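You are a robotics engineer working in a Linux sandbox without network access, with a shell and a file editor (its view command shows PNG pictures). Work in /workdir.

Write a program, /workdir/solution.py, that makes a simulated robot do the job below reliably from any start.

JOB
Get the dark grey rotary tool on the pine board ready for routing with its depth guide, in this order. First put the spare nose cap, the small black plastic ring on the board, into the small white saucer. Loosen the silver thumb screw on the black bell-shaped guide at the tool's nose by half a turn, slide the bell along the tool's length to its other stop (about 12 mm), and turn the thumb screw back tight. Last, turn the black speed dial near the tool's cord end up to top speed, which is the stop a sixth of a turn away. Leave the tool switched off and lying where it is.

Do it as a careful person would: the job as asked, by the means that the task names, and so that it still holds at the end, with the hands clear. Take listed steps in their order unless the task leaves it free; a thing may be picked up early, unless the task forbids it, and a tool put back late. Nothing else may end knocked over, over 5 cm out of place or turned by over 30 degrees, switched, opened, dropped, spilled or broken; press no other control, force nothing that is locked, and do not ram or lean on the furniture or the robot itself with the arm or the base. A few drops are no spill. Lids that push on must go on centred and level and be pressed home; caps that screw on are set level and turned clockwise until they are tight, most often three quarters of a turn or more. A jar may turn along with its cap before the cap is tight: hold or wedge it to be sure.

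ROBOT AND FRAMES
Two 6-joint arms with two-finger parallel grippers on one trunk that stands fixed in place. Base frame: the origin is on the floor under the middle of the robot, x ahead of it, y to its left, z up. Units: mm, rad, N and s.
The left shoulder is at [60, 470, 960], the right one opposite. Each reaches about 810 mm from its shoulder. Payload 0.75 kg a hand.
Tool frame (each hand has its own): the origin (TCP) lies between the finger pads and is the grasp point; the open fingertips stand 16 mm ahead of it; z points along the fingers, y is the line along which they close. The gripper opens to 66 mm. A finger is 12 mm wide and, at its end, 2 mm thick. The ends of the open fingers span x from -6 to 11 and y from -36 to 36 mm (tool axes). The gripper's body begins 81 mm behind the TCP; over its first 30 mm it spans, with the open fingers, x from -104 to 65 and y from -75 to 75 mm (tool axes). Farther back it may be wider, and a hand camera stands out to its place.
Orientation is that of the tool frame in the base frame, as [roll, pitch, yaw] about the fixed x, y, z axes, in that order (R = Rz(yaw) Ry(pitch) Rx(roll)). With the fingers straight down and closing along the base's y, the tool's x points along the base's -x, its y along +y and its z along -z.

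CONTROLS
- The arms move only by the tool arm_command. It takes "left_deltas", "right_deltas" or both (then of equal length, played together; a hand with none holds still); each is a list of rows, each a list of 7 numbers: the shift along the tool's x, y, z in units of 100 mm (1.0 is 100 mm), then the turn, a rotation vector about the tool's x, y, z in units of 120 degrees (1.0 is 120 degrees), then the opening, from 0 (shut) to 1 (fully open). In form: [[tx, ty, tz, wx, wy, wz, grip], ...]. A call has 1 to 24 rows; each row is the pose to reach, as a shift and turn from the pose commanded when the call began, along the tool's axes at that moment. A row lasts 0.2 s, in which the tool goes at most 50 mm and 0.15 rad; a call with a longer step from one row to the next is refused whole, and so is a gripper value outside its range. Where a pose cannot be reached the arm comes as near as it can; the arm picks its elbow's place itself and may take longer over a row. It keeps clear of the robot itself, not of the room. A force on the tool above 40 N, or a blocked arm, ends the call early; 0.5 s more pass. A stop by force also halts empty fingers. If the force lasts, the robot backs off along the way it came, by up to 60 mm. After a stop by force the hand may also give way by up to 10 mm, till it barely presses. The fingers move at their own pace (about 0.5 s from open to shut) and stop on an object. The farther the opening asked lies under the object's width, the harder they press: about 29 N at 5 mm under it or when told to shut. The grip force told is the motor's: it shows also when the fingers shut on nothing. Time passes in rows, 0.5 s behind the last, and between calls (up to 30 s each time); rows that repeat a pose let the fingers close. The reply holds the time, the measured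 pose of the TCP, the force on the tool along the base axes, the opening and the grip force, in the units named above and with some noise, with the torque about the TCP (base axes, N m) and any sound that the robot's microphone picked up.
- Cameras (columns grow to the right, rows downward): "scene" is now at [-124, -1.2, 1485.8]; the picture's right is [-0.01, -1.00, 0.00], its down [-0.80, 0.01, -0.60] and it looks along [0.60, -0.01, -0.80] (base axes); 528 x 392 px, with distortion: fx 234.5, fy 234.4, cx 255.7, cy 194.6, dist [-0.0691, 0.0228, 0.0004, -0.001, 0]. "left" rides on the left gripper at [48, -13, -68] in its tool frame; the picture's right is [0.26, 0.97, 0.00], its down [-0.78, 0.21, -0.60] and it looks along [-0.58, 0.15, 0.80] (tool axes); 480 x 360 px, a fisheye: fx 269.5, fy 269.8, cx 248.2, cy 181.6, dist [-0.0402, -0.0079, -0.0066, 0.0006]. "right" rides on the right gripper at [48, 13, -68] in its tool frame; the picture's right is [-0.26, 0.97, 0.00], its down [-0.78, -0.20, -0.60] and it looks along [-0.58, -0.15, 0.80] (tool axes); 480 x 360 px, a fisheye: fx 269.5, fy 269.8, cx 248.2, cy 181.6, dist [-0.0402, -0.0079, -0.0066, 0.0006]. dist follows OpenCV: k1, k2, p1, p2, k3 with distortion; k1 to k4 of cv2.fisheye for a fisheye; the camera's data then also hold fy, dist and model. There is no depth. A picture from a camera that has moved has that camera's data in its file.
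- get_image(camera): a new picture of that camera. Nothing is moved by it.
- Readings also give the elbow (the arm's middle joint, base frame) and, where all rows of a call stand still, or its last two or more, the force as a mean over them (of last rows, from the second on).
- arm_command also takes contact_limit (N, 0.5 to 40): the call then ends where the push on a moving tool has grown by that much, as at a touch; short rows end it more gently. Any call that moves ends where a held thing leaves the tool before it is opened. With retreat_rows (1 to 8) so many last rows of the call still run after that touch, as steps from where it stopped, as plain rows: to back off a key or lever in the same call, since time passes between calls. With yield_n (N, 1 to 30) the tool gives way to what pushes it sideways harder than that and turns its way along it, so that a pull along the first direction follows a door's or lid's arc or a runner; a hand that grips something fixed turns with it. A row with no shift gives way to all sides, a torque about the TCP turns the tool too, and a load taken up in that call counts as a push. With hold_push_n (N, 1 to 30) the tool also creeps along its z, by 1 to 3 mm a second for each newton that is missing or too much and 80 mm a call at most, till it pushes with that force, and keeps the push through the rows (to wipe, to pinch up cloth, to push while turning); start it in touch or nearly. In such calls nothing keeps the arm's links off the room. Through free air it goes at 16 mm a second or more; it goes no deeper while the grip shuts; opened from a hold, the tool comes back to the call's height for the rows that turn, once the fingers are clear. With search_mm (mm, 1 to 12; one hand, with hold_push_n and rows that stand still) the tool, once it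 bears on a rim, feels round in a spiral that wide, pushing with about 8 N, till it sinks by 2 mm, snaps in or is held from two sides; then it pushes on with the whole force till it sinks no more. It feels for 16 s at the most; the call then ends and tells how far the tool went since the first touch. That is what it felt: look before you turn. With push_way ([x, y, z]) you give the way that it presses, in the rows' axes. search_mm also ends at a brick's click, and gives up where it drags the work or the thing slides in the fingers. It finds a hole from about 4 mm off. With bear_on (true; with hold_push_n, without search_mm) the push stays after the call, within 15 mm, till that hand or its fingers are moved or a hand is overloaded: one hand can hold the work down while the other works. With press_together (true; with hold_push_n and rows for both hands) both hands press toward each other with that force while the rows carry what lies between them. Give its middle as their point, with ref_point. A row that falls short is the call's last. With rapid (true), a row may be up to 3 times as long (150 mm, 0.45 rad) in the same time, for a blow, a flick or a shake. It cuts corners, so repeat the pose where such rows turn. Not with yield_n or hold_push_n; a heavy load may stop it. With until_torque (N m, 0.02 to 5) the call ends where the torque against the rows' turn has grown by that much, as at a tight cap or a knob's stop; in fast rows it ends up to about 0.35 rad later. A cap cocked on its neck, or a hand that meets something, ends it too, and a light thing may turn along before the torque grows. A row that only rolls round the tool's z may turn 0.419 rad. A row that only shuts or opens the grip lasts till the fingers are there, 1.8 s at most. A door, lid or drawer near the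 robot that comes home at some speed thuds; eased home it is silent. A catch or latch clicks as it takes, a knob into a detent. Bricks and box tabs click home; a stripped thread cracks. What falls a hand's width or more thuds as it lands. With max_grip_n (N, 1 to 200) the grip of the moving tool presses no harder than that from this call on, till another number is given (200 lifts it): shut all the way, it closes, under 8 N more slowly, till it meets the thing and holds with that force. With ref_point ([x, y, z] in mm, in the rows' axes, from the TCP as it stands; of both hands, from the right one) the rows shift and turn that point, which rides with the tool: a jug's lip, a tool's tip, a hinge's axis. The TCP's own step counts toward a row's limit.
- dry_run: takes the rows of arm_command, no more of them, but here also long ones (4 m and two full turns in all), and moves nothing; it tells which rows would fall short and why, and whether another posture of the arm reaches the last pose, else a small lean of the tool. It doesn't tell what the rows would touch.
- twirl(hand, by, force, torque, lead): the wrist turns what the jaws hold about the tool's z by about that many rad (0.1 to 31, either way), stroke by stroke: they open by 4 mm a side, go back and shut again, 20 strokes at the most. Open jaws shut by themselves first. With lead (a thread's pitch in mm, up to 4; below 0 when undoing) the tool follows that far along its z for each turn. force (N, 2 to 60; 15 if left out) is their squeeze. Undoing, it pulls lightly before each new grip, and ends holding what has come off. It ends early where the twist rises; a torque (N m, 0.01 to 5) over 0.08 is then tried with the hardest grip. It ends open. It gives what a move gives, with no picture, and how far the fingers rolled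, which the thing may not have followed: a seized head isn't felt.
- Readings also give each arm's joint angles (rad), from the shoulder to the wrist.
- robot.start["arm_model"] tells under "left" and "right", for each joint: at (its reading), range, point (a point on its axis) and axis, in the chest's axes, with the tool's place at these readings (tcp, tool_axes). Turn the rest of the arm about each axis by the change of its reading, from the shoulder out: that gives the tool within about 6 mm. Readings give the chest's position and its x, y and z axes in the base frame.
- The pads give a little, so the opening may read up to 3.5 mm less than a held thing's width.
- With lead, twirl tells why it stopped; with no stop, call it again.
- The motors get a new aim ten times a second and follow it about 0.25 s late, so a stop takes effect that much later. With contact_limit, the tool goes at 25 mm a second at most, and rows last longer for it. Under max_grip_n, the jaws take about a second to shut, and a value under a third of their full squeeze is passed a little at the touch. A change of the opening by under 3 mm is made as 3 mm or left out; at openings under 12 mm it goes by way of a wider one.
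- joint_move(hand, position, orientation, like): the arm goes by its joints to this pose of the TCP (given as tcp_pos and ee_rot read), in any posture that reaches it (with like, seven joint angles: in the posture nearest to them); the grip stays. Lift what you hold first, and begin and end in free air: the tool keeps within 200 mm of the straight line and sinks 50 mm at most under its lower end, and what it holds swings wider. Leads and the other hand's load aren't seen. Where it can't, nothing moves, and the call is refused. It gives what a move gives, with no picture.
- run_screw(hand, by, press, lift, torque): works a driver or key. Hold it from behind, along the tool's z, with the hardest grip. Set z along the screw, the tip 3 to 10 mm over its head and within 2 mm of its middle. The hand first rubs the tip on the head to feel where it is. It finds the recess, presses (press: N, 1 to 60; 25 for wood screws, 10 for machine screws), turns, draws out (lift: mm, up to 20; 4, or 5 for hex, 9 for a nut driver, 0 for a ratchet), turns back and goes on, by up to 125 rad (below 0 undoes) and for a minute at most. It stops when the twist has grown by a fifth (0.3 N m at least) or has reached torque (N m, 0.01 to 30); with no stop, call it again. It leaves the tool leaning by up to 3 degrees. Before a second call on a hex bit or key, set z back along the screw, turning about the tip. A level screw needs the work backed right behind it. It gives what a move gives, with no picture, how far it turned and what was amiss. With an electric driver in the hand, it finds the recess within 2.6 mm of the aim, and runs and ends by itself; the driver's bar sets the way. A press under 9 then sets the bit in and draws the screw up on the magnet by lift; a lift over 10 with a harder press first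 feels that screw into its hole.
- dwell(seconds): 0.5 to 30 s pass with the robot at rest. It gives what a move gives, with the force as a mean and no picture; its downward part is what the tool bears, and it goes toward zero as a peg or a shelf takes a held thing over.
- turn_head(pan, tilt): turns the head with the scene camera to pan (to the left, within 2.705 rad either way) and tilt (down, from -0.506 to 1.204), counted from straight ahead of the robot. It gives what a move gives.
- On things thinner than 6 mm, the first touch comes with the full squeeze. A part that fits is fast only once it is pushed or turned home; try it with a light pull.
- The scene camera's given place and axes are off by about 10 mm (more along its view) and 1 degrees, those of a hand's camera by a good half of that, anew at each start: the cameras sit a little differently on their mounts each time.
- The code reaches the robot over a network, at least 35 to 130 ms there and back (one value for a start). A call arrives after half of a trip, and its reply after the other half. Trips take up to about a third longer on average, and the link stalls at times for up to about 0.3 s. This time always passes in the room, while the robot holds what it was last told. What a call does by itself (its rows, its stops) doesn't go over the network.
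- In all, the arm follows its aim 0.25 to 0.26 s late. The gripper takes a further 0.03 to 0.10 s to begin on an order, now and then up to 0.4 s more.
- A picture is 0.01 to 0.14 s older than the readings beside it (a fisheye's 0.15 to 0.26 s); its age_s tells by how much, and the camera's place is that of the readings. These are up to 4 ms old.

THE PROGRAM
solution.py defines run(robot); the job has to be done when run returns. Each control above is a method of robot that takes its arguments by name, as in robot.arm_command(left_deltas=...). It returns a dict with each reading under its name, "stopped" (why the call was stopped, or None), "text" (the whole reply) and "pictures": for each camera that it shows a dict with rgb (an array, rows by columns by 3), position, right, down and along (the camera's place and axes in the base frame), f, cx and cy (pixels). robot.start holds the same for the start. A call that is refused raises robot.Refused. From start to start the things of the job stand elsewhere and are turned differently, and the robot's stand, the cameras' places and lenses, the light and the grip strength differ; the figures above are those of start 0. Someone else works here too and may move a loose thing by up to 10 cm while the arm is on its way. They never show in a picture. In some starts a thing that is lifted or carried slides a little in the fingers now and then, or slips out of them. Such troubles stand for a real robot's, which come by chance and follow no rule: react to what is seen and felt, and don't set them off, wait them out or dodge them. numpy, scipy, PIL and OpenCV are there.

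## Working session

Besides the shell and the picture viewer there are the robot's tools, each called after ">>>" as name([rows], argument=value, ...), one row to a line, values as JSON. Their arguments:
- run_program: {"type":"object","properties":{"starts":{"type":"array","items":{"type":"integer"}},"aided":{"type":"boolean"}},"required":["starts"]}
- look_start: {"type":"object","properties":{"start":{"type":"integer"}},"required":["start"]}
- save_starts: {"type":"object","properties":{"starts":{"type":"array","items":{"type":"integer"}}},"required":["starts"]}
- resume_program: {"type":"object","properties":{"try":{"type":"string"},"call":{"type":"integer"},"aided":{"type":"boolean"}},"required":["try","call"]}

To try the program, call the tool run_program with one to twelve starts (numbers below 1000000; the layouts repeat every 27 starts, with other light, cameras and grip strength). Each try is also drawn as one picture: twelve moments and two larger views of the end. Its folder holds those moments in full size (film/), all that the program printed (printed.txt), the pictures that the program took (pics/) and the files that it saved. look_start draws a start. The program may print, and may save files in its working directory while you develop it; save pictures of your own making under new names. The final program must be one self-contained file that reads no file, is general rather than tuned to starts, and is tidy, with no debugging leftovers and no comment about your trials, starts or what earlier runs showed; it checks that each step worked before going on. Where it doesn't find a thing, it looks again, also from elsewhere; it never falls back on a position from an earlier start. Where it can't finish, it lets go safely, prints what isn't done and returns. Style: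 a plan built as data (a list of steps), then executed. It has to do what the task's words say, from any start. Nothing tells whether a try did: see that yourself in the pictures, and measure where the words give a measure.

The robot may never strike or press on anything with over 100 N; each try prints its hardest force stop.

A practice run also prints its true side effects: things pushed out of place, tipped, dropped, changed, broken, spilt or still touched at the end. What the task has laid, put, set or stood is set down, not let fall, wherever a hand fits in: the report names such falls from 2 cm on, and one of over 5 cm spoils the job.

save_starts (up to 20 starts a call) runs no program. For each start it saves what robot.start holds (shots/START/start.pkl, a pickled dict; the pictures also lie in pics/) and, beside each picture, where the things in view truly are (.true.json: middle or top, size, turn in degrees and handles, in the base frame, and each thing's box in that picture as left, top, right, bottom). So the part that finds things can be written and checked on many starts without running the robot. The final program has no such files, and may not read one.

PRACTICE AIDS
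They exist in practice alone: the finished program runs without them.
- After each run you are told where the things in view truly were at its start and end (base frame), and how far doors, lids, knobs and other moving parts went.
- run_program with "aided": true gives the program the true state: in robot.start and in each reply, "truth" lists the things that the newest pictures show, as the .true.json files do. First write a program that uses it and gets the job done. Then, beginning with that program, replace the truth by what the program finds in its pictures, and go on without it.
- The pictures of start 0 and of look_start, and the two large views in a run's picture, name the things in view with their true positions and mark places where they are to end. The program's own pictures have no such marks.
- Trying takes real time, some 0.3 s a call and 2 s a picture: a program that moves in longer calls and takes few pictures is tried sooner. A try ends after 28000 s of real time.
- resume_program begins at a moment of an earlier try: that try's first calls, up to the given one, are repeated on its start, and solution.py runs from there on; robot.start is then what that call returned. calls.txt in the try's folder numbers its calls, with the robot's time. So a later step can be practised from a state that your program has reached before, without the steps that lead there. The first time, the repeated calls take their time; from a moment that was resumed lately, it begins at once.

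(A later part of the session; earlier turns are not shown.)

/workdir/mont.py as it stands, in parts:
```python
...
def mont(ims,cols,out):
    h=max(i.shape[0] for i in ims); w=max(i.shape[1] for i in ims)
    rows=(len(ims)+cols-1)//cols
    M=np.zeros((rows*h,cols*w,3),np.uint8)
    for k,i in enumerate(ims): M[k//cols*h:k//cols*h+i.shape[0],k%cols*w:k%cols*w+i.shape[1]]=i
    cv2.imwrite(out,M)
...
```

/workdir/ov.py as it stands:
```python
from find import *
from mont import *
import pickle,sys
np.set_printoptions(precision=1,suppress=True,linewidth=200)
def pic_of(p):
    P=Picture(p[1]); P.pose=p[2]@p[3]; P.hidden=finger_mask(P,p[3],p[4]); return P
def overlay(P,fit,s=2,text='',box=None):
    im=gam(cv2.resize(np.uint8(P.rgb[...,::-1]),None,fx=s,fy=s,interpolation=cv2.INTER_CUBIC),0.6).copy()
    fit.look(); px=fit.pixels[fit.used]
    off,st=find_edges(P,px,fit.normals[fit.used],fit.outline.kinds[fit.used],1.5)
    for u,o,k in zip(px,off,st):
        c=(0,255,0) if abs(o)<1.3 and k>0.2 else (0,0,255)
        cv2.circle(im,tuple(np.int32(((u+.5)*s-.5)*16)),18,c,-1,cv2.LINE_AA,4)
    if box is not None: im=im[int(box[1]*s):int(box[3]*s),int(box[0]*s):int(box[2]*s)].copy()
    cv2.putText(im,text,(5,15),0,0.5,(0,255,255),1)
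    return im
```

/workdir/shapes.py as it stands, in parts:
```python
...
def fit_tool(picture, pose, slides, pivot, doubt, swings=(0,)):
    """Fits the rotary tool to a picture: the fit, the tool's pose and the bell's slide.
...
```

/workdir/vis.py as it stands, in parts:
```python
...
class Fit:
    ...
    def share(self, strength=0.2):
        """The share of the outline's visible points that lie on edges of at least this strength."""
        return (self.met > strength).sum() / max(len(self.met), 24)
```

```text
truly, parts that move: depth guide bell slides from 0 (shut) to 12 (open) mm: -0 at the start, -0 to -0 on the way, 0 at the end; rotary tool speed dial turns from 0 (shut) to 180 (open) degrees: 120 at the start, 120 to 120 on the way, 120 at the end; rotary tool power switch slides from 0 (shut) to 13 (open) mm: 0 at the start, 0 to 0 on the way, 0 at the end; depth guide thumb screw turns from 0 (shut) to 180 (open) degrees: 0 at the start, 0 to 0 on the way, 0 at the end; shaft lock button slides from 0 (shut) to 3 (open) mm: -0 at the start, -0 to -0 on the way, -0 at the end; collet nut turns from 0 (shut) to 180 (open) degrees: 0 at the start, 0 to 0 on the way, 0 at the end; rotary tool spindle turns from 0 (shut) to 360 (open) degrees: 0 at the start, 0 to 0 on the way, -0 at the end
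................................................................................................................................................................................................................................................................................................................................................................................................................................................................................................................................................................................................................................................................................................................................................................................................................................................................................................................................................................................................................................................................................................................................................................................................................................................................................................................................................................................................................................................................................................................................................................................................................................................................................................................................................................................................................................................................................................................................................................................................................................................................................................................................................................................................................................................................................................................................................................................................................................................................................................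...................................................................................................

start 37: the program ran to its end; ended at 415 s after 246 calls; force stops 0; side effects: none; picture: runs/029_start37/film.png
truly, at the start (base frame, mm): nose cap middle [565.0, -26.0, 786.0], turned 90.0 degrees; oil saucer middle [424.0, 107.0, 794.0], turned 174.0 degrees; depth guide bell middle [510.0, 61.0, 812.0], slid to -0.0 (shut 0.0, open 12.0); rotary tool speed dial middle [510.0, 223.0, 835.0], turned to 120.0 degrees (shut 0.0, open 180.0); rotary tool power switch middle [510.0, 189.0, 834.0], slid to 0.0 (shut 0.0, open 13.0); rotary tool middle [510.0, 186.0, 805.0], turned -180.0 degrees; depth guide middle [510.0, 79.0, 808.0], turned -180.0 degrees; pine board middle [487.0, 133.0, 769.0], turned 104.0 degrees; collet wrench middle [460.0, -37.0, 780.0], turned 99.0 degrees; rotary tool plug middle [735.0, -500.0, 808.0], turned 90.0 degrees
truly, at the end (base frame, mm): nose cap middle [426.0, 112.0, 794.0], turned 128.0 degrees; oil saucer middle [424.0, 106.0, 794.0], turned 173.0 degrees; depth guide thumb screw middle [521.0, 65.0, 838.0], turned to 0.2 degrees (shut 0.0, open 180.0); depth guide bell middle [522.0, 49.0, 812.0], slid to 12.0 (shut 0.0, open 12.0); rotary tool speed dial middle [508.0, 222.0, 836.0], turned to 179.9 degrees (shut 0.0, open 180.0); rotary tool power switch middle [511.0, 188.0, 835.0], slid to -0.0 (shut 0.0, open 13.0); rotary tool middle [511.0, 186.0, 806.0], turned -175.0 degrees; shaft lock button middle [517.0, 106.0, 825.0], slid to -0.0 (shut 0.0, open 3.0); pine board middle [487.0, 133.0, 769.0], turned 104.0 degrees; depth guide middle [520.0, 79.0, 808.0], turned -175.0 degrees
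truly, parts that move: depth guide bell slides from 0 (shut) to 12 (open) mm: -0 at the start, -0 to 12 on the way, 12 at the end; rotary tool speed dial turns from 0 (shut) to 180 (open) degrees: 120 at the start, 120 to 180 on the way, 179.9 at the end; rotary tool power switch slides from 0 (shut) to 13 (open) mm: 0 at the start, 0 to 0 on the way, -0 at the end; depth guide thumb screw turns from 0 (shut) to 180 (open) degrees: 0 at the start, 0 to 180 on the way, 0.2 at the end; shaft lock button slides from 0 (shut) to 3 (open) mm: -0 at the start, -0 to -0 on the way, -0 at the end; collet nut turns from 0 (shut) to 180 (open) degrees: 0 at the start, 0 to 0 on the way, -0 at the end; rotary tool spindle turns from 0 (shut) to 360 (open) degrees: 0 at the start, 0 to 0 on the way, 0 at the end
...................................................................................................................................................................................................................................................................................................................................................................................................................................................................................................................................................................................................................................................................................................................................................................................................................................................................................................................................................................................................................................................................................................................................................................................................................................................................................................................................................................................................................................................................................................................................................................................................................................................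................................................................................................................................................................................................................................................................................................................................................................................................................................................................................................................................................................................................................................................................................................................................................................................................................................................................................................................................................

start 44: the program ran to its end; ended at 426 s after 262 calls; force stops 0; side effects: none; picture: runs/029_start44/film.png
truly, at the start (base frame, mm): nose cap middle [615.0, -76.0, 786.0], turned 90.0 degrees; oil saucer middle [457.0, 109.0, 794.0], turned 130.0 degrees; depth guide bell middle [560.0, 11.0, 812.0], slid to -0.0 (shut 0.0, open 12.0); rotary tool speed dial middle [560.0, 173.0, 835.0], turned to 120.0 degrees (shut 0.0, open 180.0); rotary tool power switch middle [560.0, 139.0, 834.0], slid to 0.0 (shut 0.0, open 13.0); rotary tool middle [560.0, 136.0, 805.0], turned -180.0 degrees; pine board middle [537.0, 83.0, 769.0], turned 104.0 degrees; depth guide middle [560.0, 30.0, 808.0], turned -180.0 degrees; collet wrench middle [510.0, -87.0, 780.0], turned 99.0 degrees
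truly, at the end (base frame, mm): nose cap middle [464.0, 111.0, 794.0], turned 125.0 degrees; oil saucer middle [458.0, 106.0, 794.0], turned 129.0 degrees; depth guide bell middle [558.0, -2.0, 812.0], slid to 12.0 (shut 0.0, open 12.0); rotary tool speed dial middle [559.0, 172.0, 836.0], turned to 180.0 degrees (shut 0.0, open 180.0); rotary tool middle [559.0, 135.0, 806.0], turned 180.0 degrees; collet wrench middle [510.0, -87.0, 780.0], turned 99.0 degrees
truly, parts that move: depth guide bell slides from 0 (shut) to 12 (open) mm: -0 at the start, -0 to 12 on the way, 12 at the end; rotary tool speed dial turns from 0 (shut) to 180 (open) degrees: 120 at the start, 120 to 180 on the way, 180 at the end; rotary tool power switch slides from 0 (shut) to 13 (open) mm: 0 at the start, 0 to 0 on the way, -0 at the end; depth guide thumb screw turns from 0 (shut) to 180 (open) degrees: 0 at the start, 0 to 180 on the way, 0 at the end; shaft lock button slides from 0 (shut) to 3 (open) mm: -0 at the start, -0 to -0 on the way, -0 at the end; collet nut turns from 0 (shut) to 180 (open) degrees: 0 at the start, 0 to 0 on the way, 0 at the end; rotary tool spindle turns from 0 (shut) to 360 (open) degrees: 0 at the start, 0 to 0 on the way, 0 at the end
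................................................................................................................................................................................................................................................................................................................................................................................................................................................................................................................................................................................................................................................................................................................................................................................................................................................................................................................................................................................................................................................................................................................................................................................................................................................................................................................................................................................................................................................................................................................................................................................................................................................................................................................................................................................................................................................................................................................................................................................................................................................................................................................................................................................................................................................................................................................................................................................................................................................................................................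...................................................................................................

start 71: the program ran to its end; ended at 413 s after 245 calls; force stops 0; side effects: none; picture: runs/029_start71/film.png
truly, at the start (base frame, mm): nose cap middle [615.0, -76.0, 786.0], turned 90.0 degrees; oil saucer middle [457.0, 109.0, 794.0], turned 130.0 degrees; depth guide bell middle [560.0, 11.0, 812.0], slid to -0.0 (shut 0.0, open 12.0); rotary tool speed dial middle [560.0, 173.0, 835.0], turned to 120.0 degrees (shut 0.0, open 180.0); rotary tool power switch middle [560.0, 139.0, 834.0], slid to 0.0 (shut 0.0, open 13.0); rotary tool middle [560.0, 136.0, 805.0], turned -180.0 degrees; pine board middle [537.0, 83.0, 769.0], turned 104.0 degrees; depth guide middle [560.0, 30.0, 808.0], turned -180.0 degrees; collet wrench middle [510.0, -87.0, 780.0], turned 99.0 degrees; spiral cutting bit middle [559.0, -58.0, 780.0], turned 163.0 degrees; disc grinding stone middle [578.0, -84.0, 785.0], turned -74.0 degrees
truly, at the end (base frame, mm): nose cap middle [467.0, 110.0, 794.0], turned 111.0 degrees; oil saucer middle [459.0, 105.0, 794.0], turned 128.0 degrees; depth guide thumb screw middle [555.0, 13.0, 838.0], turned to 0.0 degrees (shut 0.0, open 180.0); depth guide bell middle [555.0, -3.0, 812.0], slid to 12.0 (shut 0.0, open 12.0); rotary tool speed dial middle [557.0, 171.0, 836.0], turned to 180.0 degrees (shut 0.0, open 180.0); rotary tool middle [556.0, 134.0, 806.0], turned 179.0 degrees; collet wrench middle [510.0, -87.0, 780.0], turned 99.0 degrees
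truly, parts that move: depth guide bell slides from 0 (shut) to 12 (open) mm: -0 at the start, -0 to 12 on the way, 12 at the end; rotary tool speed dial turns from 0 (shut) to 180 (open) degrees: 120 at the start, 120 to 180 on the way, 180 at the end; rotary tool power switch slides from 0 (shut) to 13 (open) mm: 0 at the start, 0 to 0 on the way, -0 at the end; depth guide thumb screw turns from 0 (shut) to 180 (open) degrees: 0 at the start, 0 to 180 on the way, 0 at the end; shaft lock button slides from 0 (shut) to 3 (open) mm: -0 at the start, -0 to -0 on the way, -0 at the end; collet nut turns from 0 (shut) to 180 (open) degrees: 0 at the start, 0 to 0 on the way, 0 at the end; rotary tool spindle turns from 0 (shut) to 360 (open) degrees: 0 at the start, 0 to 0 on the way, 0 at the end
........................................................................................................................................................................................................................................................................................................................................................................................................................................................................................................................................................................................................................................................................................................................................................................................................................................................................................................................................................................................................................................................................................................................................................................................................................................................................................................................................................................................................................................................................................................................................................................................................................................................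...........................................................................................................................................................................................................................................................................................................................................................................................................................................................................................................................................................................................................................................................................................................................................................................................................................................................................................................................................

start 88: the program ran to its end; ended at 488 s after 284 calls; force stops 0; side effects: none; picture: runs/029_start88/film.png
truly, at the start (base frame, mm): nose cap middle [565.0, -26.0, 786.0], turned 90.0 degrees; oil saucer middle [444.0, 16.0, 794.0], turned -2.0 degrees; depth guide bell middle [510.0, 60.0, 812.0], slid to -0.0 (shut 0.0, open 12.0); rotary tool speed dial middle [510.0, 223.0, 835.0], turned to 120.0 degrees (shut 0.0, open 180.0); rotary tool power switch middle [510.0, 189.0, 834.0], slid to 0.0 (shut 0.0, open 13.0); rotary tool middle [510.0, 186.0, 805.0], turned -180.0 degrees; pine board middle [487.0, 133.0, 769.0], turned 104.0 degrees; depth guide middle [510.0, 79.0, 808.0], turned -180.0 degrees; spiral cutting bit middle [509.0, -8.0, 780.0], turned 163.0 degrees; collet wrench middle [460.0, -37.0, 780.0], turned 99.0 degrees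; disc grinding stone middle [528.0, -34.0, 785.0], turned -74.0 degrees
truly, at the end (base frame, mm): nose cap middle [439.0, 8.0, 794.0], turned 96.0 degrees; oil saucer middle [435.0, 7.0, 794.0], turned -10.0 degrees; depth guide bell middle [504.0, 46.0, 812.0], slid to 12.0 (shut 0.0, open 12.0); rotary tool speed dial middle [504.0, 220.0, 836.0], turned to 180.0 degrees (shut 0.0, open 180.0); rotary tool middle [504.0, 183.0, 806.0], turned 180.0 degrees; shaft lock button middle [504.0, 104.0, 825.0], slid to -0.0 (shut 0.0, open 3.0); pine board middle [487.0, 132.0, 769.0], turned 104.0 degrees; depth guide middle [504.0, 77.0, 808.0], turned 180.0 degrees
truly, parts that move: depth guide bell slides from 0 (shut) to 12 (open) mm: -0 at the start, -0 to 12 on the way, 12 at the end; rotary tool speed dial turns from 0 (shut) to 180 (open) degrees: 120 at the start, 120 to 180 on the way, 180 at the end; rotary tool power switch slides from 0 (shut) to 13 (open) mm: 0 at the start, 0 to 0 on the way, -0 at the end; depth guide thumb screw turns from 0 (shut) to 180 (open) degrees: 0 at the start, 0 to 180 on the way, 0 at the end; shaft lock button slides from 0 (shut) to 3 (open) mm: -0 at the start, -0 to -0 on the way, -0 at the end; collet nut turns from 0 (shut) to 180 (open) degrees: 0 at the start, 0 to 0 on the way, 0 at the end; rotary tool spindle turns from 0 (shut) to 360 (open) degrees: 0 at the start, 0 to 0 on the way, -0 at the end
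................................................................................................................................................................................................................................................................................................................................................................................................................................................................................................................................................................................................................................................................................................................................................................................................................................................................................................................................................................................................................................................................................................................................................................................................................................................................................................................................................................................................................................................................................................................................................................................................................................................................................................................................................................................................................................................................................................................................................................................................................................................................................................................................................................................................................................................................................................................................................................................................................................................................................................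...................................................................................................

start 91: the program ran to its end; ended at 418 s after 262 calls; force stops 0; side effects: none; picture: runs/029_start91/film.png
truly, at the start (base frame, mm): nose cap middle [565.0, -26.0, 786.0], turned 90.0 degrees; oil saucer middle [424.0, 107.0, 794.0], turned 174.0 degrees; depth guide bell middle [510.0, 60.0, 812.0], slid to -0.0 (shut 0.0, open 12.0); rotary tool speed dial middle [510.0, 223.0, 835.0], turned to 120.0 degrees (shut 0.0, open 180.0); rotary tool power switch middle [510.0, 189.0, 834.0], slid to 0.0 (shut 0.0, open 13.0); rotary tool middle [510.0, 186.0, 805.0], turned -180.0 degrees; collet wrench middle [460.0, -37.0, 780.0], turned 99.0 degrees; depth guide middle [510.0, 79.0, 808.0], turned -180.0 degrees; pine board middle [487.0, 133.0, 769.0], turned 104.0 degrees; spiral cutting bit middle [509.0, -8.0, 780.0], turned 163.0 degrees; disc grinding stone middle [528.0, -34.0, 785.0], turned -74.0 degrees
truly, at the end (base frame, mm): nose cap middle [427.0, 112.0, 794.0], turned 127.0 degrees; oil saucer middle [424.0, 106.0, 794.0], turned 173.0 degrees; depth guide thumb screw middle [520.0, 65.0, 838.0], turned to 0.1 degrees (shut 0.0, open 180.0); depth guide bell middle [521.0, 49.0, 812.0], slid to 12.0 (shut 0.0, open 12.0); rotary tool speed dial middle [505.0, 222.0, 836.0], turned to 180.0 degrees (shut 0.0, open 180.0); rotary tool power switch middle [508.0, 189.0, 835.0], slid to -0.0 (shut 0.0, open 13.0); rotary tool middle [508.0, 186.0, 806.0], turned -175.0 degrees; shaft lock button middle [516.0, 107.0, 825.0], slid to -0.0 (shut 0.0, open 3.0); pine board middle [487.0, 133.0, 769.0], turned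 104.0 degrees; depth guide middle [518.0, 80.0, 808.0], turned -175.0 degrees
truly, parts that move: depth guide bell slides from 0 (shut) to 12 (open) mm: -0 at the start, -0 to 12 on the way, 12 at the end; rotary tool speed dial turns from 0 (shut) to 180 (open) degrees: 120 at the start, 120 to 180 on the way, 180 at the end; rotary tool power switch slides from 0 (shut) to 13 (open) mm: 0 at the start, 0 to 0 on the way, -0 at the end; depth guide thumb screw turns from 0 (shut) to 180 (open) degrees: 0 at the start, 0 to 180 on the way, 0.1 at the end; shaft lock button slides from 0 (shut) to 3 (open) mm: -0 at the start, -0 to -0 on the way, -0 at the end; collet nut turns from 0 (shut) to 180 (open) degrees: 0 at the start, 0 to 0 on the way, 0 at the end; rotary tool spindle turns from 0 (shut) to 360 (open) degrees: 0 at the start, 0 to 0 on the way, 0 at the end
.......................................................................................................................................................................................................................................................................................................................................................................................................................................................................................................................................................................................................................................................................................................................................................................................................................................................................................................................................................................................................................................................................................................................................................................................................................................................................................................................................................................................................................................................................................................................................................................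............................................................................................................................................................................................................................................................................................................................................................................................................................................................................................................................................................................................................................................................................................................................................................................................................................................................................................................................................................................................................................
```

```bash
cd /workdir; for s in 34 88; do echo "=== $s"; grep -vE '^\.\.\.|peaks' runs/029_start$s/printed.txt | cut -c1-170 | sed -n '18,90p'; done
```

```text
=== 34
  cap gap 27.6 foot [559.2 -23.2 781.6] true [565.0, -26.0, 786.0]
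  cap gap 27.6 foot [446.2 -29.1 822.1] true [451.0, -30.0, 827.0]
  cap gap 27.6 foot [439.4  16.2 827. ] true [444.0, 16.0, 832.0]
  meas trk saucer 12 -> [442.8  17.6 810. ] tilt 4 sh 0.90
  cap gap 27.6 foot [443.1  18.  814.3] true [448.0, 18.0, 819.0]
  cap gap 27.6 foot [443.7  19.2 791.3] true [449.0, 19.0, 796.0]
  meas rec saucer 13 1 -> [443.3  18.1 811.8] tilt 1 sh 1.00
> end t 74.8 | screw 0.0 510 77 838 bell -0.0 dial 120.0 yaw -180.0
== steady the tool by its body
  mount left [-3.8 -5.  -6.2] 0.95
  see 16l sh 0.97/0.99/0.34/0.28 sl 0.0 d 20.3 3.8 
  see 17l sh 0.77 sl 0.0 d 4.6 1.0 
  see 18l sh 0.72 sl 0.0 d 2.6 0.2 
  see 19l sh 0.68 sl 0.0 d 1.8 0.6 
  see 20l sh 0.75 sl 0.0 d 1.1 0.2 
  trim True 10 elbow 1.52 lean 25 z [-4.3 -1.6 -1.1 -0.  -0.5 -0.6 -0.5 -1.3 -1.3 -1.2 -0.4] [-0.1  0.2 -0.4]
> end t 117.5 | screw 0.0 509 77 838 bell -0.0 dial 120.0 yaw -179.0
== loosen the thumb screw
  see 21r sh 0.30/0.43/0.41/0.48 sl 0.0 d 0.0 0.0 LOST
Could not loosen the thumb screw: the rotary tool is not where it was.
== take the hands clear
> end t 154.9 | screw 0.0 510 77 838 bell 0.0 dial 120.0 yaw -179.0
== find the rotary tool
  see 23r sh 0.87/0.87/0.30/0.41 sl 0.3 d 31.0 8.4 
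> end t 161.3 | screw 0.0 510 77 838 bell 0.0 dial 120.0 yaw -179.0
== steady the tool by its body
  see 24l sh 0.92/0.91/0.26/0.34 sl 0.0 d 18.9 3.9 
  see 25l sh 0.78 sl 0.0 d 4.1 1.7 
  see 26l sh 0.69 sl 0.0 d 2.7 0.3 
  see 27l sh 0.71 sl 0.0 d 2.0 0.5 
  see 28l sh 0.73 sl 0.0 d 1.0 0.2 
  trim True 11 elbow 1.53 lean 25 z [-5.6 -1.5 -0.7 -1.6 -1.3 -0.8 -0.7 -0.5 -0.5 -0.4 -0.4 -0.3] [ 0.8  0.2 -0.3]
> end t 206.4 | screw 0.0 508 78 838 bell 0.0 dial 120.0 yaw -179.0
== loosen the thumb screw
  see 29r sh 0.29/0.51/0.49/0.48 sl 0.0 d 0.0 0.0 LOST
Could not loosen the thumb screw: the rotary tool is not where it was.
== take the hands clear
> end t 242.3 | screw 0.0 509 77 838 bell 0.0 dial 120.0 yaw -179.0
== find the rotary tool
  see 31r sh 0.85/0.85/0.34/0.41 sl 0.5 d 26.0 8.6 
> end t 248.9 | screw 0.0 509 77 838 bell 0.0 dial 120.0 yaw -179.0
== steady the tool by its body
  see 32l sh 0.91/0.24/0.29/0.30 sl 0.0 d 19.9 3.7 
  see 33l sh 0.75 sl 0.0 d 3.5 1.8 
  see 34l sh 0.71 sl 0.0 d 3.0 0.3 
  see 35l sh 0.69 sl 0.0 d 2.2 0.7 
  see 36l sh 0.74 sl 0.0 d 1.3 0.2 
  trim True 2 elbow 1.54 lean 25 z [-5.5 -1.2 -0.7] [ 0.4 -0.  -0.7]
> end t 287.2 | screw 0.0 508 77 838 bell 0.0 dial 120.0 yaw -179.0
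== loosen the thumb screw
  see 37r sh 0.29/0.43/0.38/0.52 sl 0.0 d 0.0 0.0 LOST
Could not loosen the thumb screw: the rotary tool is not where it was.
== take the hands clear
> end t 324.6 | screw 0.0 509 77 838 bell 0.0 dial 120.0 yaw -178.0
== find the rotary tool
  see 39r sh 0.86/0.85/0.36/0.20 sl 0.5 d 25.9 9.1 
> end t 331.1 | screw 0.0 509 77 838 bell 0.0 dial 120.0 yaw -178.0
== steady the tool by its body
  see 40l sh 0.89/0.89/0.37/0.28 sl 0.0 d 19.1 3.6 
  see 41l sh 0.78 sl 0.0 d 3.8 1.7 
  see 42l sh 0.70 sl 0.0 d 2.8 0.4 
  see 43l sh 0.71 sl 0.0 d 2.4 0.5 
  see 44l sh 0.72 sl 0.0 d 0.5 0.1 
  trim True 6 elbow 1.55 lean 25 z [-6.6 -1.6  1.5  1.5  1.3  0.8  0.7] [0.  0.6 0.7]
> end t 372.2 | screw 0.0 508 77 838 bell 0.0 dial 120.0 yaw -178.0
== loosen the thumb screw
  see 45r sh 0.30/0.46/0.47/0.49 sl 0.0 d 0.0 0.0 LOST
Could not loosen the thumb screw: the rotary tool is not where it was.
Not done: loosen the thumb screw; slide the bell to its other stop; tighten the thumb screw; steady the tool by its thumb screw; turn the speed dial up to its stop; take 
real 838 s 
=== 88
  meas trk saucer 9 -> [443.6  18.3 807.7] tilt 2 sh 0.71
  cap gap 27.3 foot [444.1  19.3 812.3] true [448.0, 17.0, 819.0]
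  cap gap 26.7 foot [443.9  20.4 788. ] true [448.0, 18.0, 795.0]
  meas rec saucer 10 1 -> [447.   15.8 810.3] tilt 2 sh 1.00
> end t 62.8 | screw 0.0 510 77 838 bell -0.0 dial 120.0 yaw -180.0
== steady the tool by its body
  mount left [ 1.7 -2.8 -3.4] 0.95
  see 13l sh 0.96/0.97/0.35/0.37 sl 0.0 d 13.0 4.6 
  see 14l sh 0.90 sl 0.0 d 4.3 1.1 
  see 15l sh 0.80 sl 0.0 d 2.8 0.3 
  see 16l sh 0.79 sl 0.0 d 1.0 0.3 
  see 17l sh 0.82 sl 0.0 d 0.5 0.2 
  trim True 2 elbow 1.50 lean 25 z [-5.4 -1.   1. ] [0.2 0.7 1. ]
> end t 97.1 | screw 0.0 509 77 838 bell -0.0 dial 120.0 yaw 180.0
== loosen the thumb screw
  see 18r sh 0.27/0.44/0.42/0.45 sl 0.0 d 0.0 0.0 LOST
Could not loosen the thumb screw: the rotary tool is not where it was.
== take the hands clear
> end t 133.8 | screw 0.0 508 77 838 bell -0.0 dial 120.0 yaw 180.0
== find the rotary tool
  see 20r sh 0.83/0.47/0.82/0.27 sl 0.7 d 29.5 7.0 
> end t 140.4 | screw 0.0 508 77 838 bell -0.0 dial 120.0 yaw 180.0
== steady the tool by its body
  see 21l sh 0.97/0.97/0.35/0.35 sl 0.0 d 13.8 4.2 
  see 22l sh 0.90 sl 0.0 d 4.5 1.3 
  see 23l sh 0.83 sl 0.0 d 2.7 0.2 
  see 24l sh 0.79 sl 0.0 d 1.3 0.5 
  see 25l sh 0.82 sl 0.0 d 0.5 0.3 
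  trim True 7 elbow 1.51 lean 25 z [-5.  -1.8 -1.3 -1.1 -1.2 -1.1 -0.3 -1.1] [-0.1 -0.1 -1.1]
> end t 181.4 | screw 0.0 507 77 838 bell 0.0 dial 120.0 yaw -180.0
== loosen the thumb screw
  see 26r sh 0.62/0.51/0.45/0.45 sl 11.9 d 16.5 5.2 
  see 27r sh 0.59/0.78 sl 0.0 d 6.7 5.6 
  see 28r sh 0.75 sl 0.3 d 2.4 0.6 
  see 29r sh 0.73 sl 0.3 d 0.6 0.2 
  see 30r sh 0.69 sl 0.3 d 0.2 0.2 
  see 31r sh 0.71 sl 0.3 d 0.1 0.0 
> slide 0.3 t 203.2 | screw 0.0 508 77 838 bell 0.0 dial 120.0 yaw -180.0
  see 32r sh 0.70 sl 0.4 d 5.3 3.2 
  see 33r sh 0.71 sl 0.1 d 6.0 3.2 
  trim True 5 elbow 0.87 lean 54 z [-1.3  0.6  0.5  1.   1.6  1.2] [-0.3 -1.6  1.2]
  see 34r sh 0.66 sl 0.3 d 1.0 0.8 
> held True gap 13.6 miss [2.1 0.2 1.2] ang -26 t 220.5 | screw 1.2 508 76 838 bell 0.0 dial 120.0 yaw -180.0
  see 35r sh 0.73 sl 0.6 d 5.2 2.0 
> held True gap 13.6 miss [2.4 1.6 0.7] ang 27 t 225.7 | screw 48.9 509 77 839 bell 0.0 dial 120.0 yaw -179.0
  see 36r sh 0.73 sl 0.4 d 1.1 1.9 
  see 37r sh 0.70 sl 0.3 d 5.4 3.0 
  trim True 1 elbow 0.87 lean 55 z [1.  0.4] [ 0.7 -0.1  0.4]
  see 38r sh 0.67 sl 0.3 d 0.9 0.5 
> held True gap 13.3 miss [2.  0.2 0.8] ang -26 t 234.9 | screw 51.5 508 76 838 bell 0.0 dial 120.0 yaw -180.0
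  see 39r sh 0.72 sl 0.5 d 6.4 2.5 
> held True gap 13.3 miss [2.2 1.5 0.4] ang 26 t 240.1 | screw 107.1 509 77 838 bell -0.0 dial 120.0 yaw -179.0
  see 40r sh 0.70 sl 0.5 d 0.5 1.7 
  see 41r sh 0.68 sl 0.5 d 5.2 3.2 
  trim True 1 elbow 0.86 lean 54 z [0.8 1. ] [-0.7 -0.7  1. ]
  see 42r sh 0.65 sl 1.2 d 0.4 0.3 
> held True gap 13.6 miss [ 0.7 -0.3  0.6] ang -26 t 249.4 | screw 107.0 509 76 838 bell 1.2 dial 120.0 yaw -180.0
  see 43r sh 0.70 sl 1.5 d 5.7 2.4 
> held True gap 13.3 miss [2.1 0.4 0.3] ang 26 t 254.6 | screw 146.5 509 76 838 bell 0.9 dial 120.0 yaw -180.0
  see 44r sh 0.72 sl 1.4 d 0.5 1.7 
  see 45r sh 0.70 sl 1.1 d 4.8 2.9 
  trim True 1 elbow 0.85 lean 54 z [ 1.  -1.1] [ 0.3 -0.1 -1.1]
  see 46r sh 0.67 sl 2.4 d 0.4 0.6 
> held True gap 13.6 miss [ 0.9 -0.3  0.1] ang -26 t 264.0 | screw 146.6 509 75 838 bell 2.4 dial 120.0 yaw -180.0
  see 47r sh 0.73 sl 2.1 d 5.6 2.1 
> held True gap 13.3 miss [ 2.3  0.7 -1. ] ang 26 t 269.2 | screw 180.0 510 76 839 bell 1.0 dial 120.0 yaw -179.0
  see 48r sh 0.71 sl 1.7 d 1.1 2.0 
  see 49r sh 0.69 sl 1.0 d 5.3 2.9 
  trim True 2 elbow 0.87 lean 54 z [1.2 0.7 1. ] [ 0.4 -1.2  1. ]
  see 50r sh 0.65 sl 2.1 d 0.8 0.9 
> held True gap 13.6 miss [ 0.3 -0.5  0.2] ang -26 t 279.1 | screw 179.9 509 75 838 bell 2.0 dial 120.0 yaw -180.0
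  see 51r sh 0.75 sl 2.6 d 5.8 2.4 
> held True gap 13.3 miss [ 1.9  0.3 -0.3] ang 26 t 284.3 | screw 180.0 510 76 839 bell 1.9 dial 120.0 yaw -179.0
```

```bash
cd /workdir && for s in 64 10 37 44 71 91; do echo "=== $s"; grep -E 'Could|STOP|SOUND|LOST|False|done|trim' runs/029_start$s/printed.txt | cut -c1-60 | tr '\n' '|' | sed 's/  trim True//g; s/ z \[[^|]*//g'; echo; done
```

```text
=== 64
 2 elbow 0.96 lean 36| 3 elbow 1.49 lean 25| 3 elbow 0.77 lean 47| 4 elbow 0.75 lean 46| 1 elbow 0.76 lean 47| 2 elbow 0.76 lean 47| 4 elbow 0.76 lean 46| 2 elbow 0.75 lean 47| 1 elbow 0.79 lean 44| 2 elbow 0.79 lean 43| 1 elbow 0.80 lean 43| 2 elbow 0.81 lean 44| 3 elbow 0.84 lean 46| 2 elbow 0.80 lean 40| 1 elbow 1.58 lean 15| 1 elbow 1.57 lean 15|All steps are done.|
=== 10
 1 elbow 0.97 lean 36| 3 elbow 1.48 lean 25| 4 elbow 0.77 lean 47| 2 elbow 0.76 lean 47| 2 elbow 0.76 lean 46| 2 elbow 0.77 lean 47| 3 elbow 0.77 lean 47| 3 elbow 0.76 lean 47| 3 elbow 0.78 lean 43| 1 elbow 0.80 lean 43| 1 elbow 0.80 lean 43| 1 elbow 0.81 lean 44| 2 elbow 0.85 lean 45| 1 elbow 0.79 lean 39| 3 elbow 1.59 lean 16| 1 elbow 1.59 lean 16|All steps are done.|
=== 37
 1 elbow 0.97 lean 36| 3 elbow 1.48 lean 25| 1 elbow 0.78 lean 47| 4 elbow 0.78 lean 48| 2 elbow 0.75 lean 46| 2 elbow 0.78 lean 46| 3 elbow 0.77 lean 45| 3 elbow 0.77 lean 45| 1 elbow 0.79 lean 43| 1 elbow 0.81 lean 44| 2 elbow 0.81 lean 43| 3 elbow 0.83 lean 44| 5 elbow 0.84 lean 46| 1 elbow 0.79 lean 39| 2 elbow 1.59 lean 16| 1 elbow 1.58 lean 16|All steps are done.|
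=== 44
 1 elbow 0.91 lean 35| 2 elbow 1.07 lean 25| 2 elbow 0.82 lean 50| 1 elbow 0.82 lean 50| 4 elbow 0.81 lean 49| 3 elbow 0.83 lean 51| 2 elbow 0.85 lean 51| 2 elbow 0.84 lean 52| 5 elbow 0.77 lean 37| 6 elbow 0.78 lean 36| 2 elbow 0.78 lean 37| 2 elbow 0.79 lean 37| 4 elbow 0.80 lean 38| 8 elbow 0.77 lean 35| 1 elbow 1.14 lean 15| 1 elbow 1.13 lean 15|All steps are done.|
=== 71
 3 elbow 0.95 lean 36| 3 elbow 1.07 lean 25| 1 elbow 0.83 lean 51| 1 elbow 0.83 lean 52| 1 elbow 0.83 lean 52| 2 elbow 0.80 lean 49| 2 elbow 0.82 lean 51| 2 elbow 0.82 lean 51| 1 elbow 0.75 lean 37| 3 elbow 0.75 lean 37| 2 elbow 0.76 lean 36| 3 elbow 0.77 lean 37| 2 elbow 0.78 lean 37| 3 elbow 0.75 lean 34| 1 elbow 1.15 lean 15| 1 elbow 1.15 lean 15|All steps are done.|
=== 91
 1 elbow 0.97 lean 36| 5 elbow 1.47 lean 25| 5 elbow 0.75 lean 46| 2 elbow 0.78 lean 47| 3 elbow 0.78 lean 47| 1 elbow 0.76 lean 45|> held False gap 0.0 miss [11.1  3.5 -0.8] ang -26 t 196.3 || 3 elbow 0.82 lean 51| 2 elbow 0.77 lean 45| 1 elbow 0.78 lean 46| 3 elbow 0.80 lean 44| 6 elbow 0.81 lean 44| 2 elbow 0.82 lean 43| 2 elbow 0.82 lean 43| 1 elbow 0.85 lean 46| 1 elbow 0.80 lean 40| 3 elbow 1.58 lean 15| 3 elbow 1.58 lean 15|All steps are done.|
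```

```bash
cd /workdir && cat o7.py; python3 o7.py 029_start34:21 029_start88:18 029_start88:26 029_start34:23; grep -vE '^\.\.\.|peaks' runs/029_start91/printed.txt | cut -c1-170 | sed -n '26,70p'
```

```text
from ov import *
from job import *
ims=[]
for a in sys.argv[1:]:
    run,i=a.split(':'); i=int(i)
    pics,lags,hist=pickle.load(open(f'runs/{run}/log.pkl','rb'))
    p=pics[i]; P=pic_of(p); tool,sl,before=p[6]
    piv=np.array([-110,0,20])
    f,pose,s=fit_tool(P,tool,[sl],piv,7); f,pose,s=fit_tool(P,pose,[sl],piv,3)
    c=P.pixels_of(carry(pose,piv)); x0=int(np.clip(c[0]-100,0,280)); y0=int(np.clip(c[1]-110,0,140))
    ims.append(overlay(P,f,3.4,str(i)+' %.2f'%f.share(),(x0,y0,x0+200,y0+220)))
mont(ims,3,'v/a.png')
  mount left [ 6.3 -5.4  3.6] 0.83
  see 15l sh 0.76/0.75/0.32/0.23 sl 0.0 d 24.5 5.7 
  see 16l sh 0.89 sl 0.0 d 4.5 1.5 
  see 17l sh 0.76 sl 0.0 d 2.4 0.5 
  see 18l sh 0.75 sl 0.0 d 0.8 0.4 
  see 19l sh 0.75 sl 0.0 d 0.4 0.3 
  trim True 5 elbow 1.47 lean 25 z [-5.  -1.2 -0.2 -0.6 -0.7 -0.6] [ 0.1 -0.4 -0.6]
> end t 111.7 | screw 0.0 510 77 838 bell 0.0 dial 120.0 yaw 180.0
== loosen the thumb screw
  see 20r sh 0.71/0.72/0.41/0.51 sl 0.1 d 19.5 6.3 
  see 21r sh 0.76 sl 0.1 d 3.0 0.4 
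  see 22r sh 0.77 sl 0.1 d 1.4 0.5 
  see 23r sh 0.73 sl 0.2 d 0.5 0.3 
  see 24r sh 0.74 sl 0.1 d 0.3 0.3 
  see 25r sh 0.72 sl 0.7 d 0.5 0.2 
> slide 0.7 t 134.6 | screw 0.0 511 77 838 bell 0.0 dial 120.0 yaw 180.0
  see 26r sh 0.74 sl 0.5 d 8.7 2.4 
  see 27r sh 0.71 sl 0.1 d 9.4 2.3 
  trim True 5 elbow 0.75 lean 46 z [ 3.1  1.6 -1.7  2.3  2.2 -0.5] [-0.1  0.3 -0.5]
  see 28r sh 0.70 sl 0.0 d 0.8 0.1 
> held True gap 13.4 miss [ 0.3 -0.  -0.7] ang -26 t 151.6 | screw -0.0 510 76 838 bell 0.0 dial 120.0 yaw 180.0
  see 29r sh 0.71 sl 0.5 d 8.1 2.4 
> held True gap 13.2 miss [ 0.3  0.3 -1.1] ang 26 t 156.8 | screw 40.2 512 77 840 bell 0.0 dial 120.0 yaw -179.0
  see 30r sh 0.76 sl 0.0 d 1.9 0.9 
  see 31r sh 0.73 sl 0.1 d 9.3 1.8 
  trim True 2 elbow 0.78 lean 47 z [2.9 2.2 1.2] [ 0.4 -1.1  1.2]
  see 32r sh 0.70 sl 0.0 d 0.7 0.1 
> held True gap 13.7 miss [ 0.3 -0.   0.4] ang -26 t 166.6 | screw 40.4 511 76 838 bell 0.0 dial 120.0 yaw -180.0
  see 33r sh 0.70 sl 0.5 d 9.0 2.1 
> held True gap 13.2 miss [0.1 0.1 0.1] ang 26 t 171.6 | screw 84.5 512 76 839 bell 0.0 dial 120.0 yaw -179.0
  see 34r sh 0.73 sl 0.4 d 0.9 0.4 
  see 35r sh 0.75 sl 0.3 d 9.3 1.7 
  trim True 3 elbow 0.78 lean 47 z [ 3.3  1.7 -1.9  0.4] [-0.2 -0.4  0.4]
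  see 36r sh 0.73 sl 0.1 d 0.8 0.4 
> held True gap 13.4 miss [0.9 0.2 1. ] ang -26 t 182.2 | screw 84.7 511 75 838 bell 0.0 dial 120.0 yaw -179.0
  see 37r sh 0.75 sl 1.4 d 9.1 1.8 
> held True gap 13.2 miss [0.2 0.5 0.8] ang 26 t 187.1 | screw 146.6 513 75 838 bell 2.0 dial 120.0 yaw -179.0
  see 38r sh 0.77 sl 1.5 d 0.4 0.3 
  see 39r sh 0.61 sl 0.7 d 11.6 0.7 
  trim True 1 elbow 0.76 lean 45 z [6.1 1. ] [ 0.5 -0.9  1. ]
  see 40r sh 0.65 sl 0.0 d 10.4 2.8 
> held False gap 0.0 miss [11.1  3.5 -0.8] ang -26 t 196.3 | screw 131.0 520 77 838 bell 0.0 dial 120.0 yaw -176.0
  see 41r sh 0.73 sl 0.0 d 2.1 1.1 
  trim True 3 elbow 0.82 lean 51 z [-1.8  2.1  1.6  1. ] [-0.1 -1.4  1. ]
  see 42r sh 0.66 sl 0.0 d 2.2 0.6 
```

View /workdir/v/a.png

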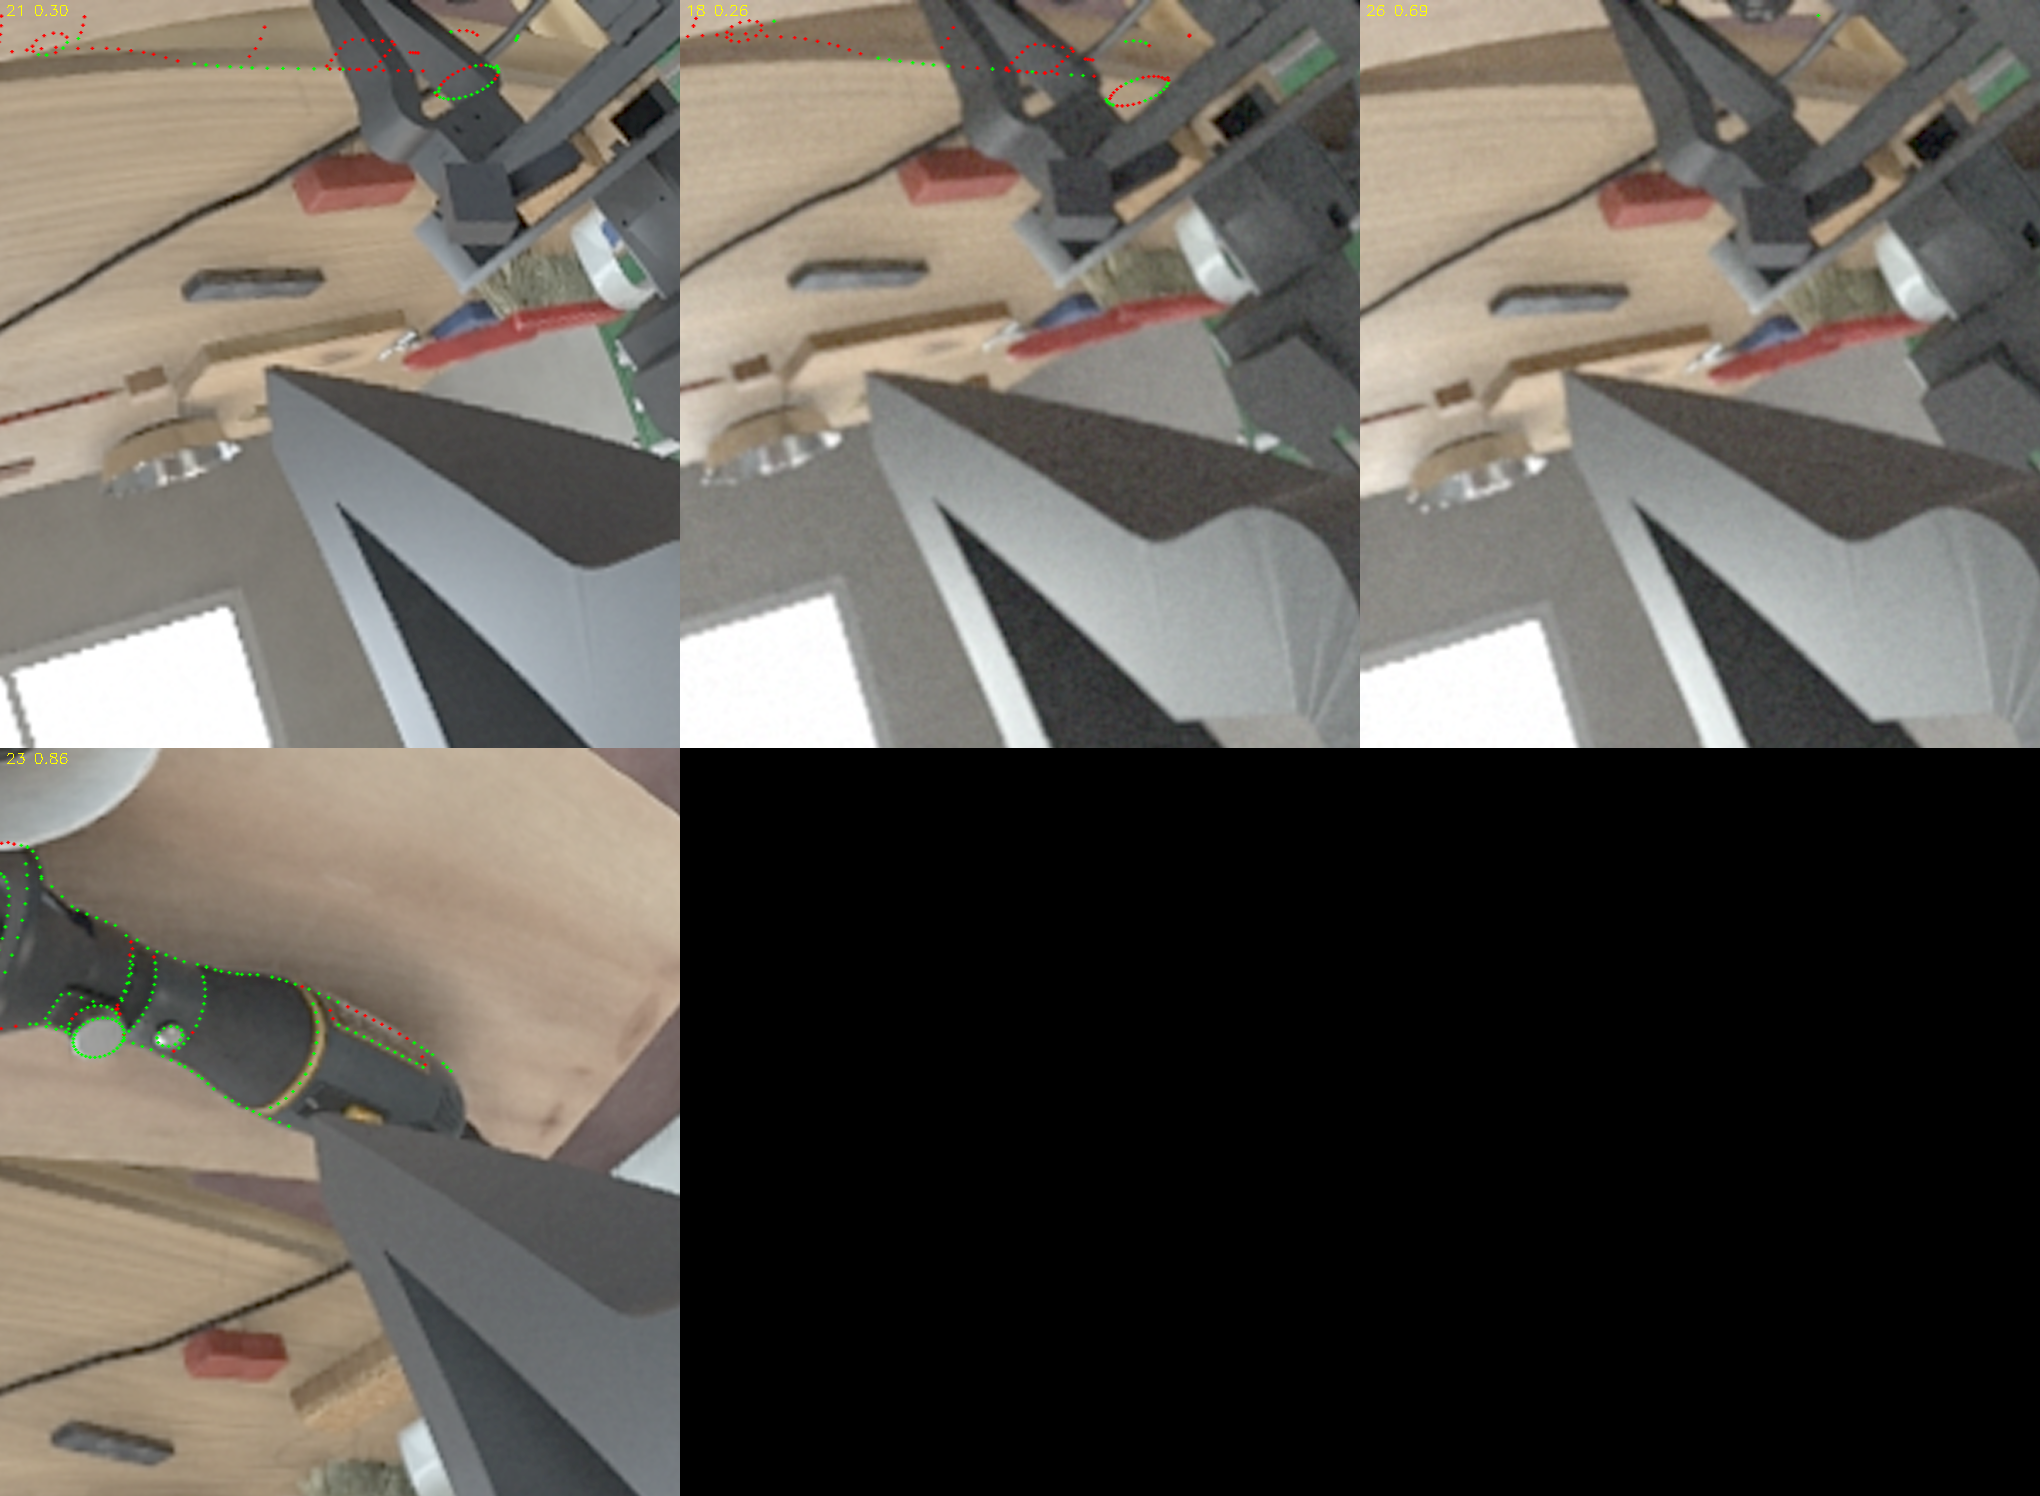

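```bash
cd /workdir && cat o1.py; cat find.py | sed -n 1,75p; python3 - <<'E'
from ov import *
from job import *
ims=[]
for a in '029_start34:21 029_start88:18 029_start88:26 029_start91:20 029_start91:38 029_start91:39'.split():
    run,i=a.split(':'); i=int(i)
    pics,lags,hist=pickle.load(open(f'runs/{run}/log.pkl','rb'))
    p=pics[i]; P=pic_of(p); tool,sl,before=p[6]
    piv=np.array([0,0,30])
    f,pose,s=fit_tool(P,tool,[sl],piv,1)
    ims.append(overlay(P,f,1.4,a+' %.2f'%f.share(),(0,0,480,360)))
mont(ims,3,'v/a.png')
E
```

```text
from ov import *
pics,lags,hist=pickle.load(open(f'runs/{sys.argv[1]}/log.pkl','rb'))
ims=[]
for i in map(int,sys.argv[2:]):
    im=gam(np.uint8(pics[i][1]['rgb'])[...,::-1].copy(),0.7); cv2.putText(im,str(i),(5,15),0,0.5,(0,255,255),1); ims.append(im)
mont(ims,3,'v/a.png')
from shapes import *


class Overhead:
    """A picture redrawn as the map of a level plane, reach mm round a centre."""

    def __init__(self, picture, centre, reach, cell):
        steps = np.arange(-reach, reach + 0.1, cell)
        self.cell, self.places = cell, centre + grid(steps, steps, [0]).reshape(len(steps), -1, 3)
        pixels = picture.pixels_of(self.places)
        blur = 0.4 * cell * picture.focal[0] / np.linalg.norm(centre - picture.pose[:3, 3])
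        rgb = np.log(picture.sample(cv2.GaussianBlur(picture.rgb, (0, 0), blur), pixels) + 8)
        rgb[~picture.shows(pixels)] = np.nan
        red, _, blue = np.moveaxis(rgb, -1, 0)
        self.white, self.black = 2 * blue - red, blue - 2 * red

    def contrast(self, image, insides, outsides):
        """For each cell, how clearly (up to 1) the image is higher at the inside offsets than at the outside ones."""
        offsets = np.round(np.stack([insides, outsides], 1)[..., :2] / self.cell).astype(int)
        pad, size = abs(offsets).max(), len(image)
        padded = np.pad(image, pad, constant_values=np.nan)
        total, seen = np.zeros((2, size, size), np.float32)
        for (i, j), (k, l) in offsets + pad:
            step = 2 * np.tanh(2.5 * np.maximum(padded[i:i + size, j:j + size] - padded[k:k + size, l:l + size], 0)) - 1
            total += np.nan_to_num(step)
            seen += np.isfinite(step)
        return total / np.maximum(seen, 0.6 * len(offsets))

    def peaks(self, scores, least, apart):
        """The cells of the best few separate scores."""
        scores, cells = scores.copy(), []
        while len(cells) < 4 and scores.max() > least:
            cells.append(np.unravel_index(scores.argmax(), scores.shape))
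            scores[np.linalg.norm(self.places - self.places[cells[-1]], axis=-1) < apart] = 0
        return cells


def tool_candidates(picture, centre, reach):
    """Likely poses of the rotary tool, best first, with its axis in the level of centre."""
    plan, middle = Overhead(picture, centre, reach + 130, 4), -75 * NOSE
    x = np.array([-165, -140, -115, -90, -55, -42, -30, -15, 22, 30.0])
    radius = np.interp(x, *np.r_[BODY, NECK, BELL].T)
    insides = np.r_[np.c_[x, 0.6 * radius], np.c_[x, -0.6 * radius], [[-170, 12], [-170, -12], [24, 15], [24, -15]]]
    beside = 1.4 * radius + 7
    outsides = np.r_[np.c_[x, beside], np.c_[x, -beside], [[-200, 20], [-200, -20], [56, 15], [56, -15]]]
    insides, outsides = (np.c_[points, 0 * points[:, 0]] - middle for points in (insides, outsides))
    turns = [turn(angle * UP) for angle in np.arange(48) * np.pi / 24]
    scores = np.array([plan.contrast(plan.black, insides @ axes.T, outsides @ axes.T) for axes in turns])
    poses = []
    for cell in plan.peaks(scores.max(0), 0.4, 130):
        best = scores[(slice(None), *cell)].argmax()
        for axes in (turns[best], turns[best - 24]):
            axes = axes @ turn([0, -AXIS_SLOPE, 0])
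            poses.append(frame(axes, plan.places[cell] - axes @ middle - AXIS_SLOPE * middle[0] * UP))
    return poses


class Sighting(namedtuple("Sighting", "place axes height share")):
    """How a round thing is seen to rest: its place and axes, its place's height, and the share of its edges met."""

    @property
    def foot(self):
        return self.place - self.height * UP


class Round:
    """A round thing on the board.

    Its colour shows at the first of radii and not at the second. wall lists radii with their heights along its axis,
    counted from its place, and so do rings for the edges on its ends. stances lists the axes and the heights at
    which it can rest.
    """

    def __init__(self, name, colour, radii, wall, rings, stances):
        self.name, self.colour, self.radii, self.rings, self.stances = name, colour, radii, rings, stances
```

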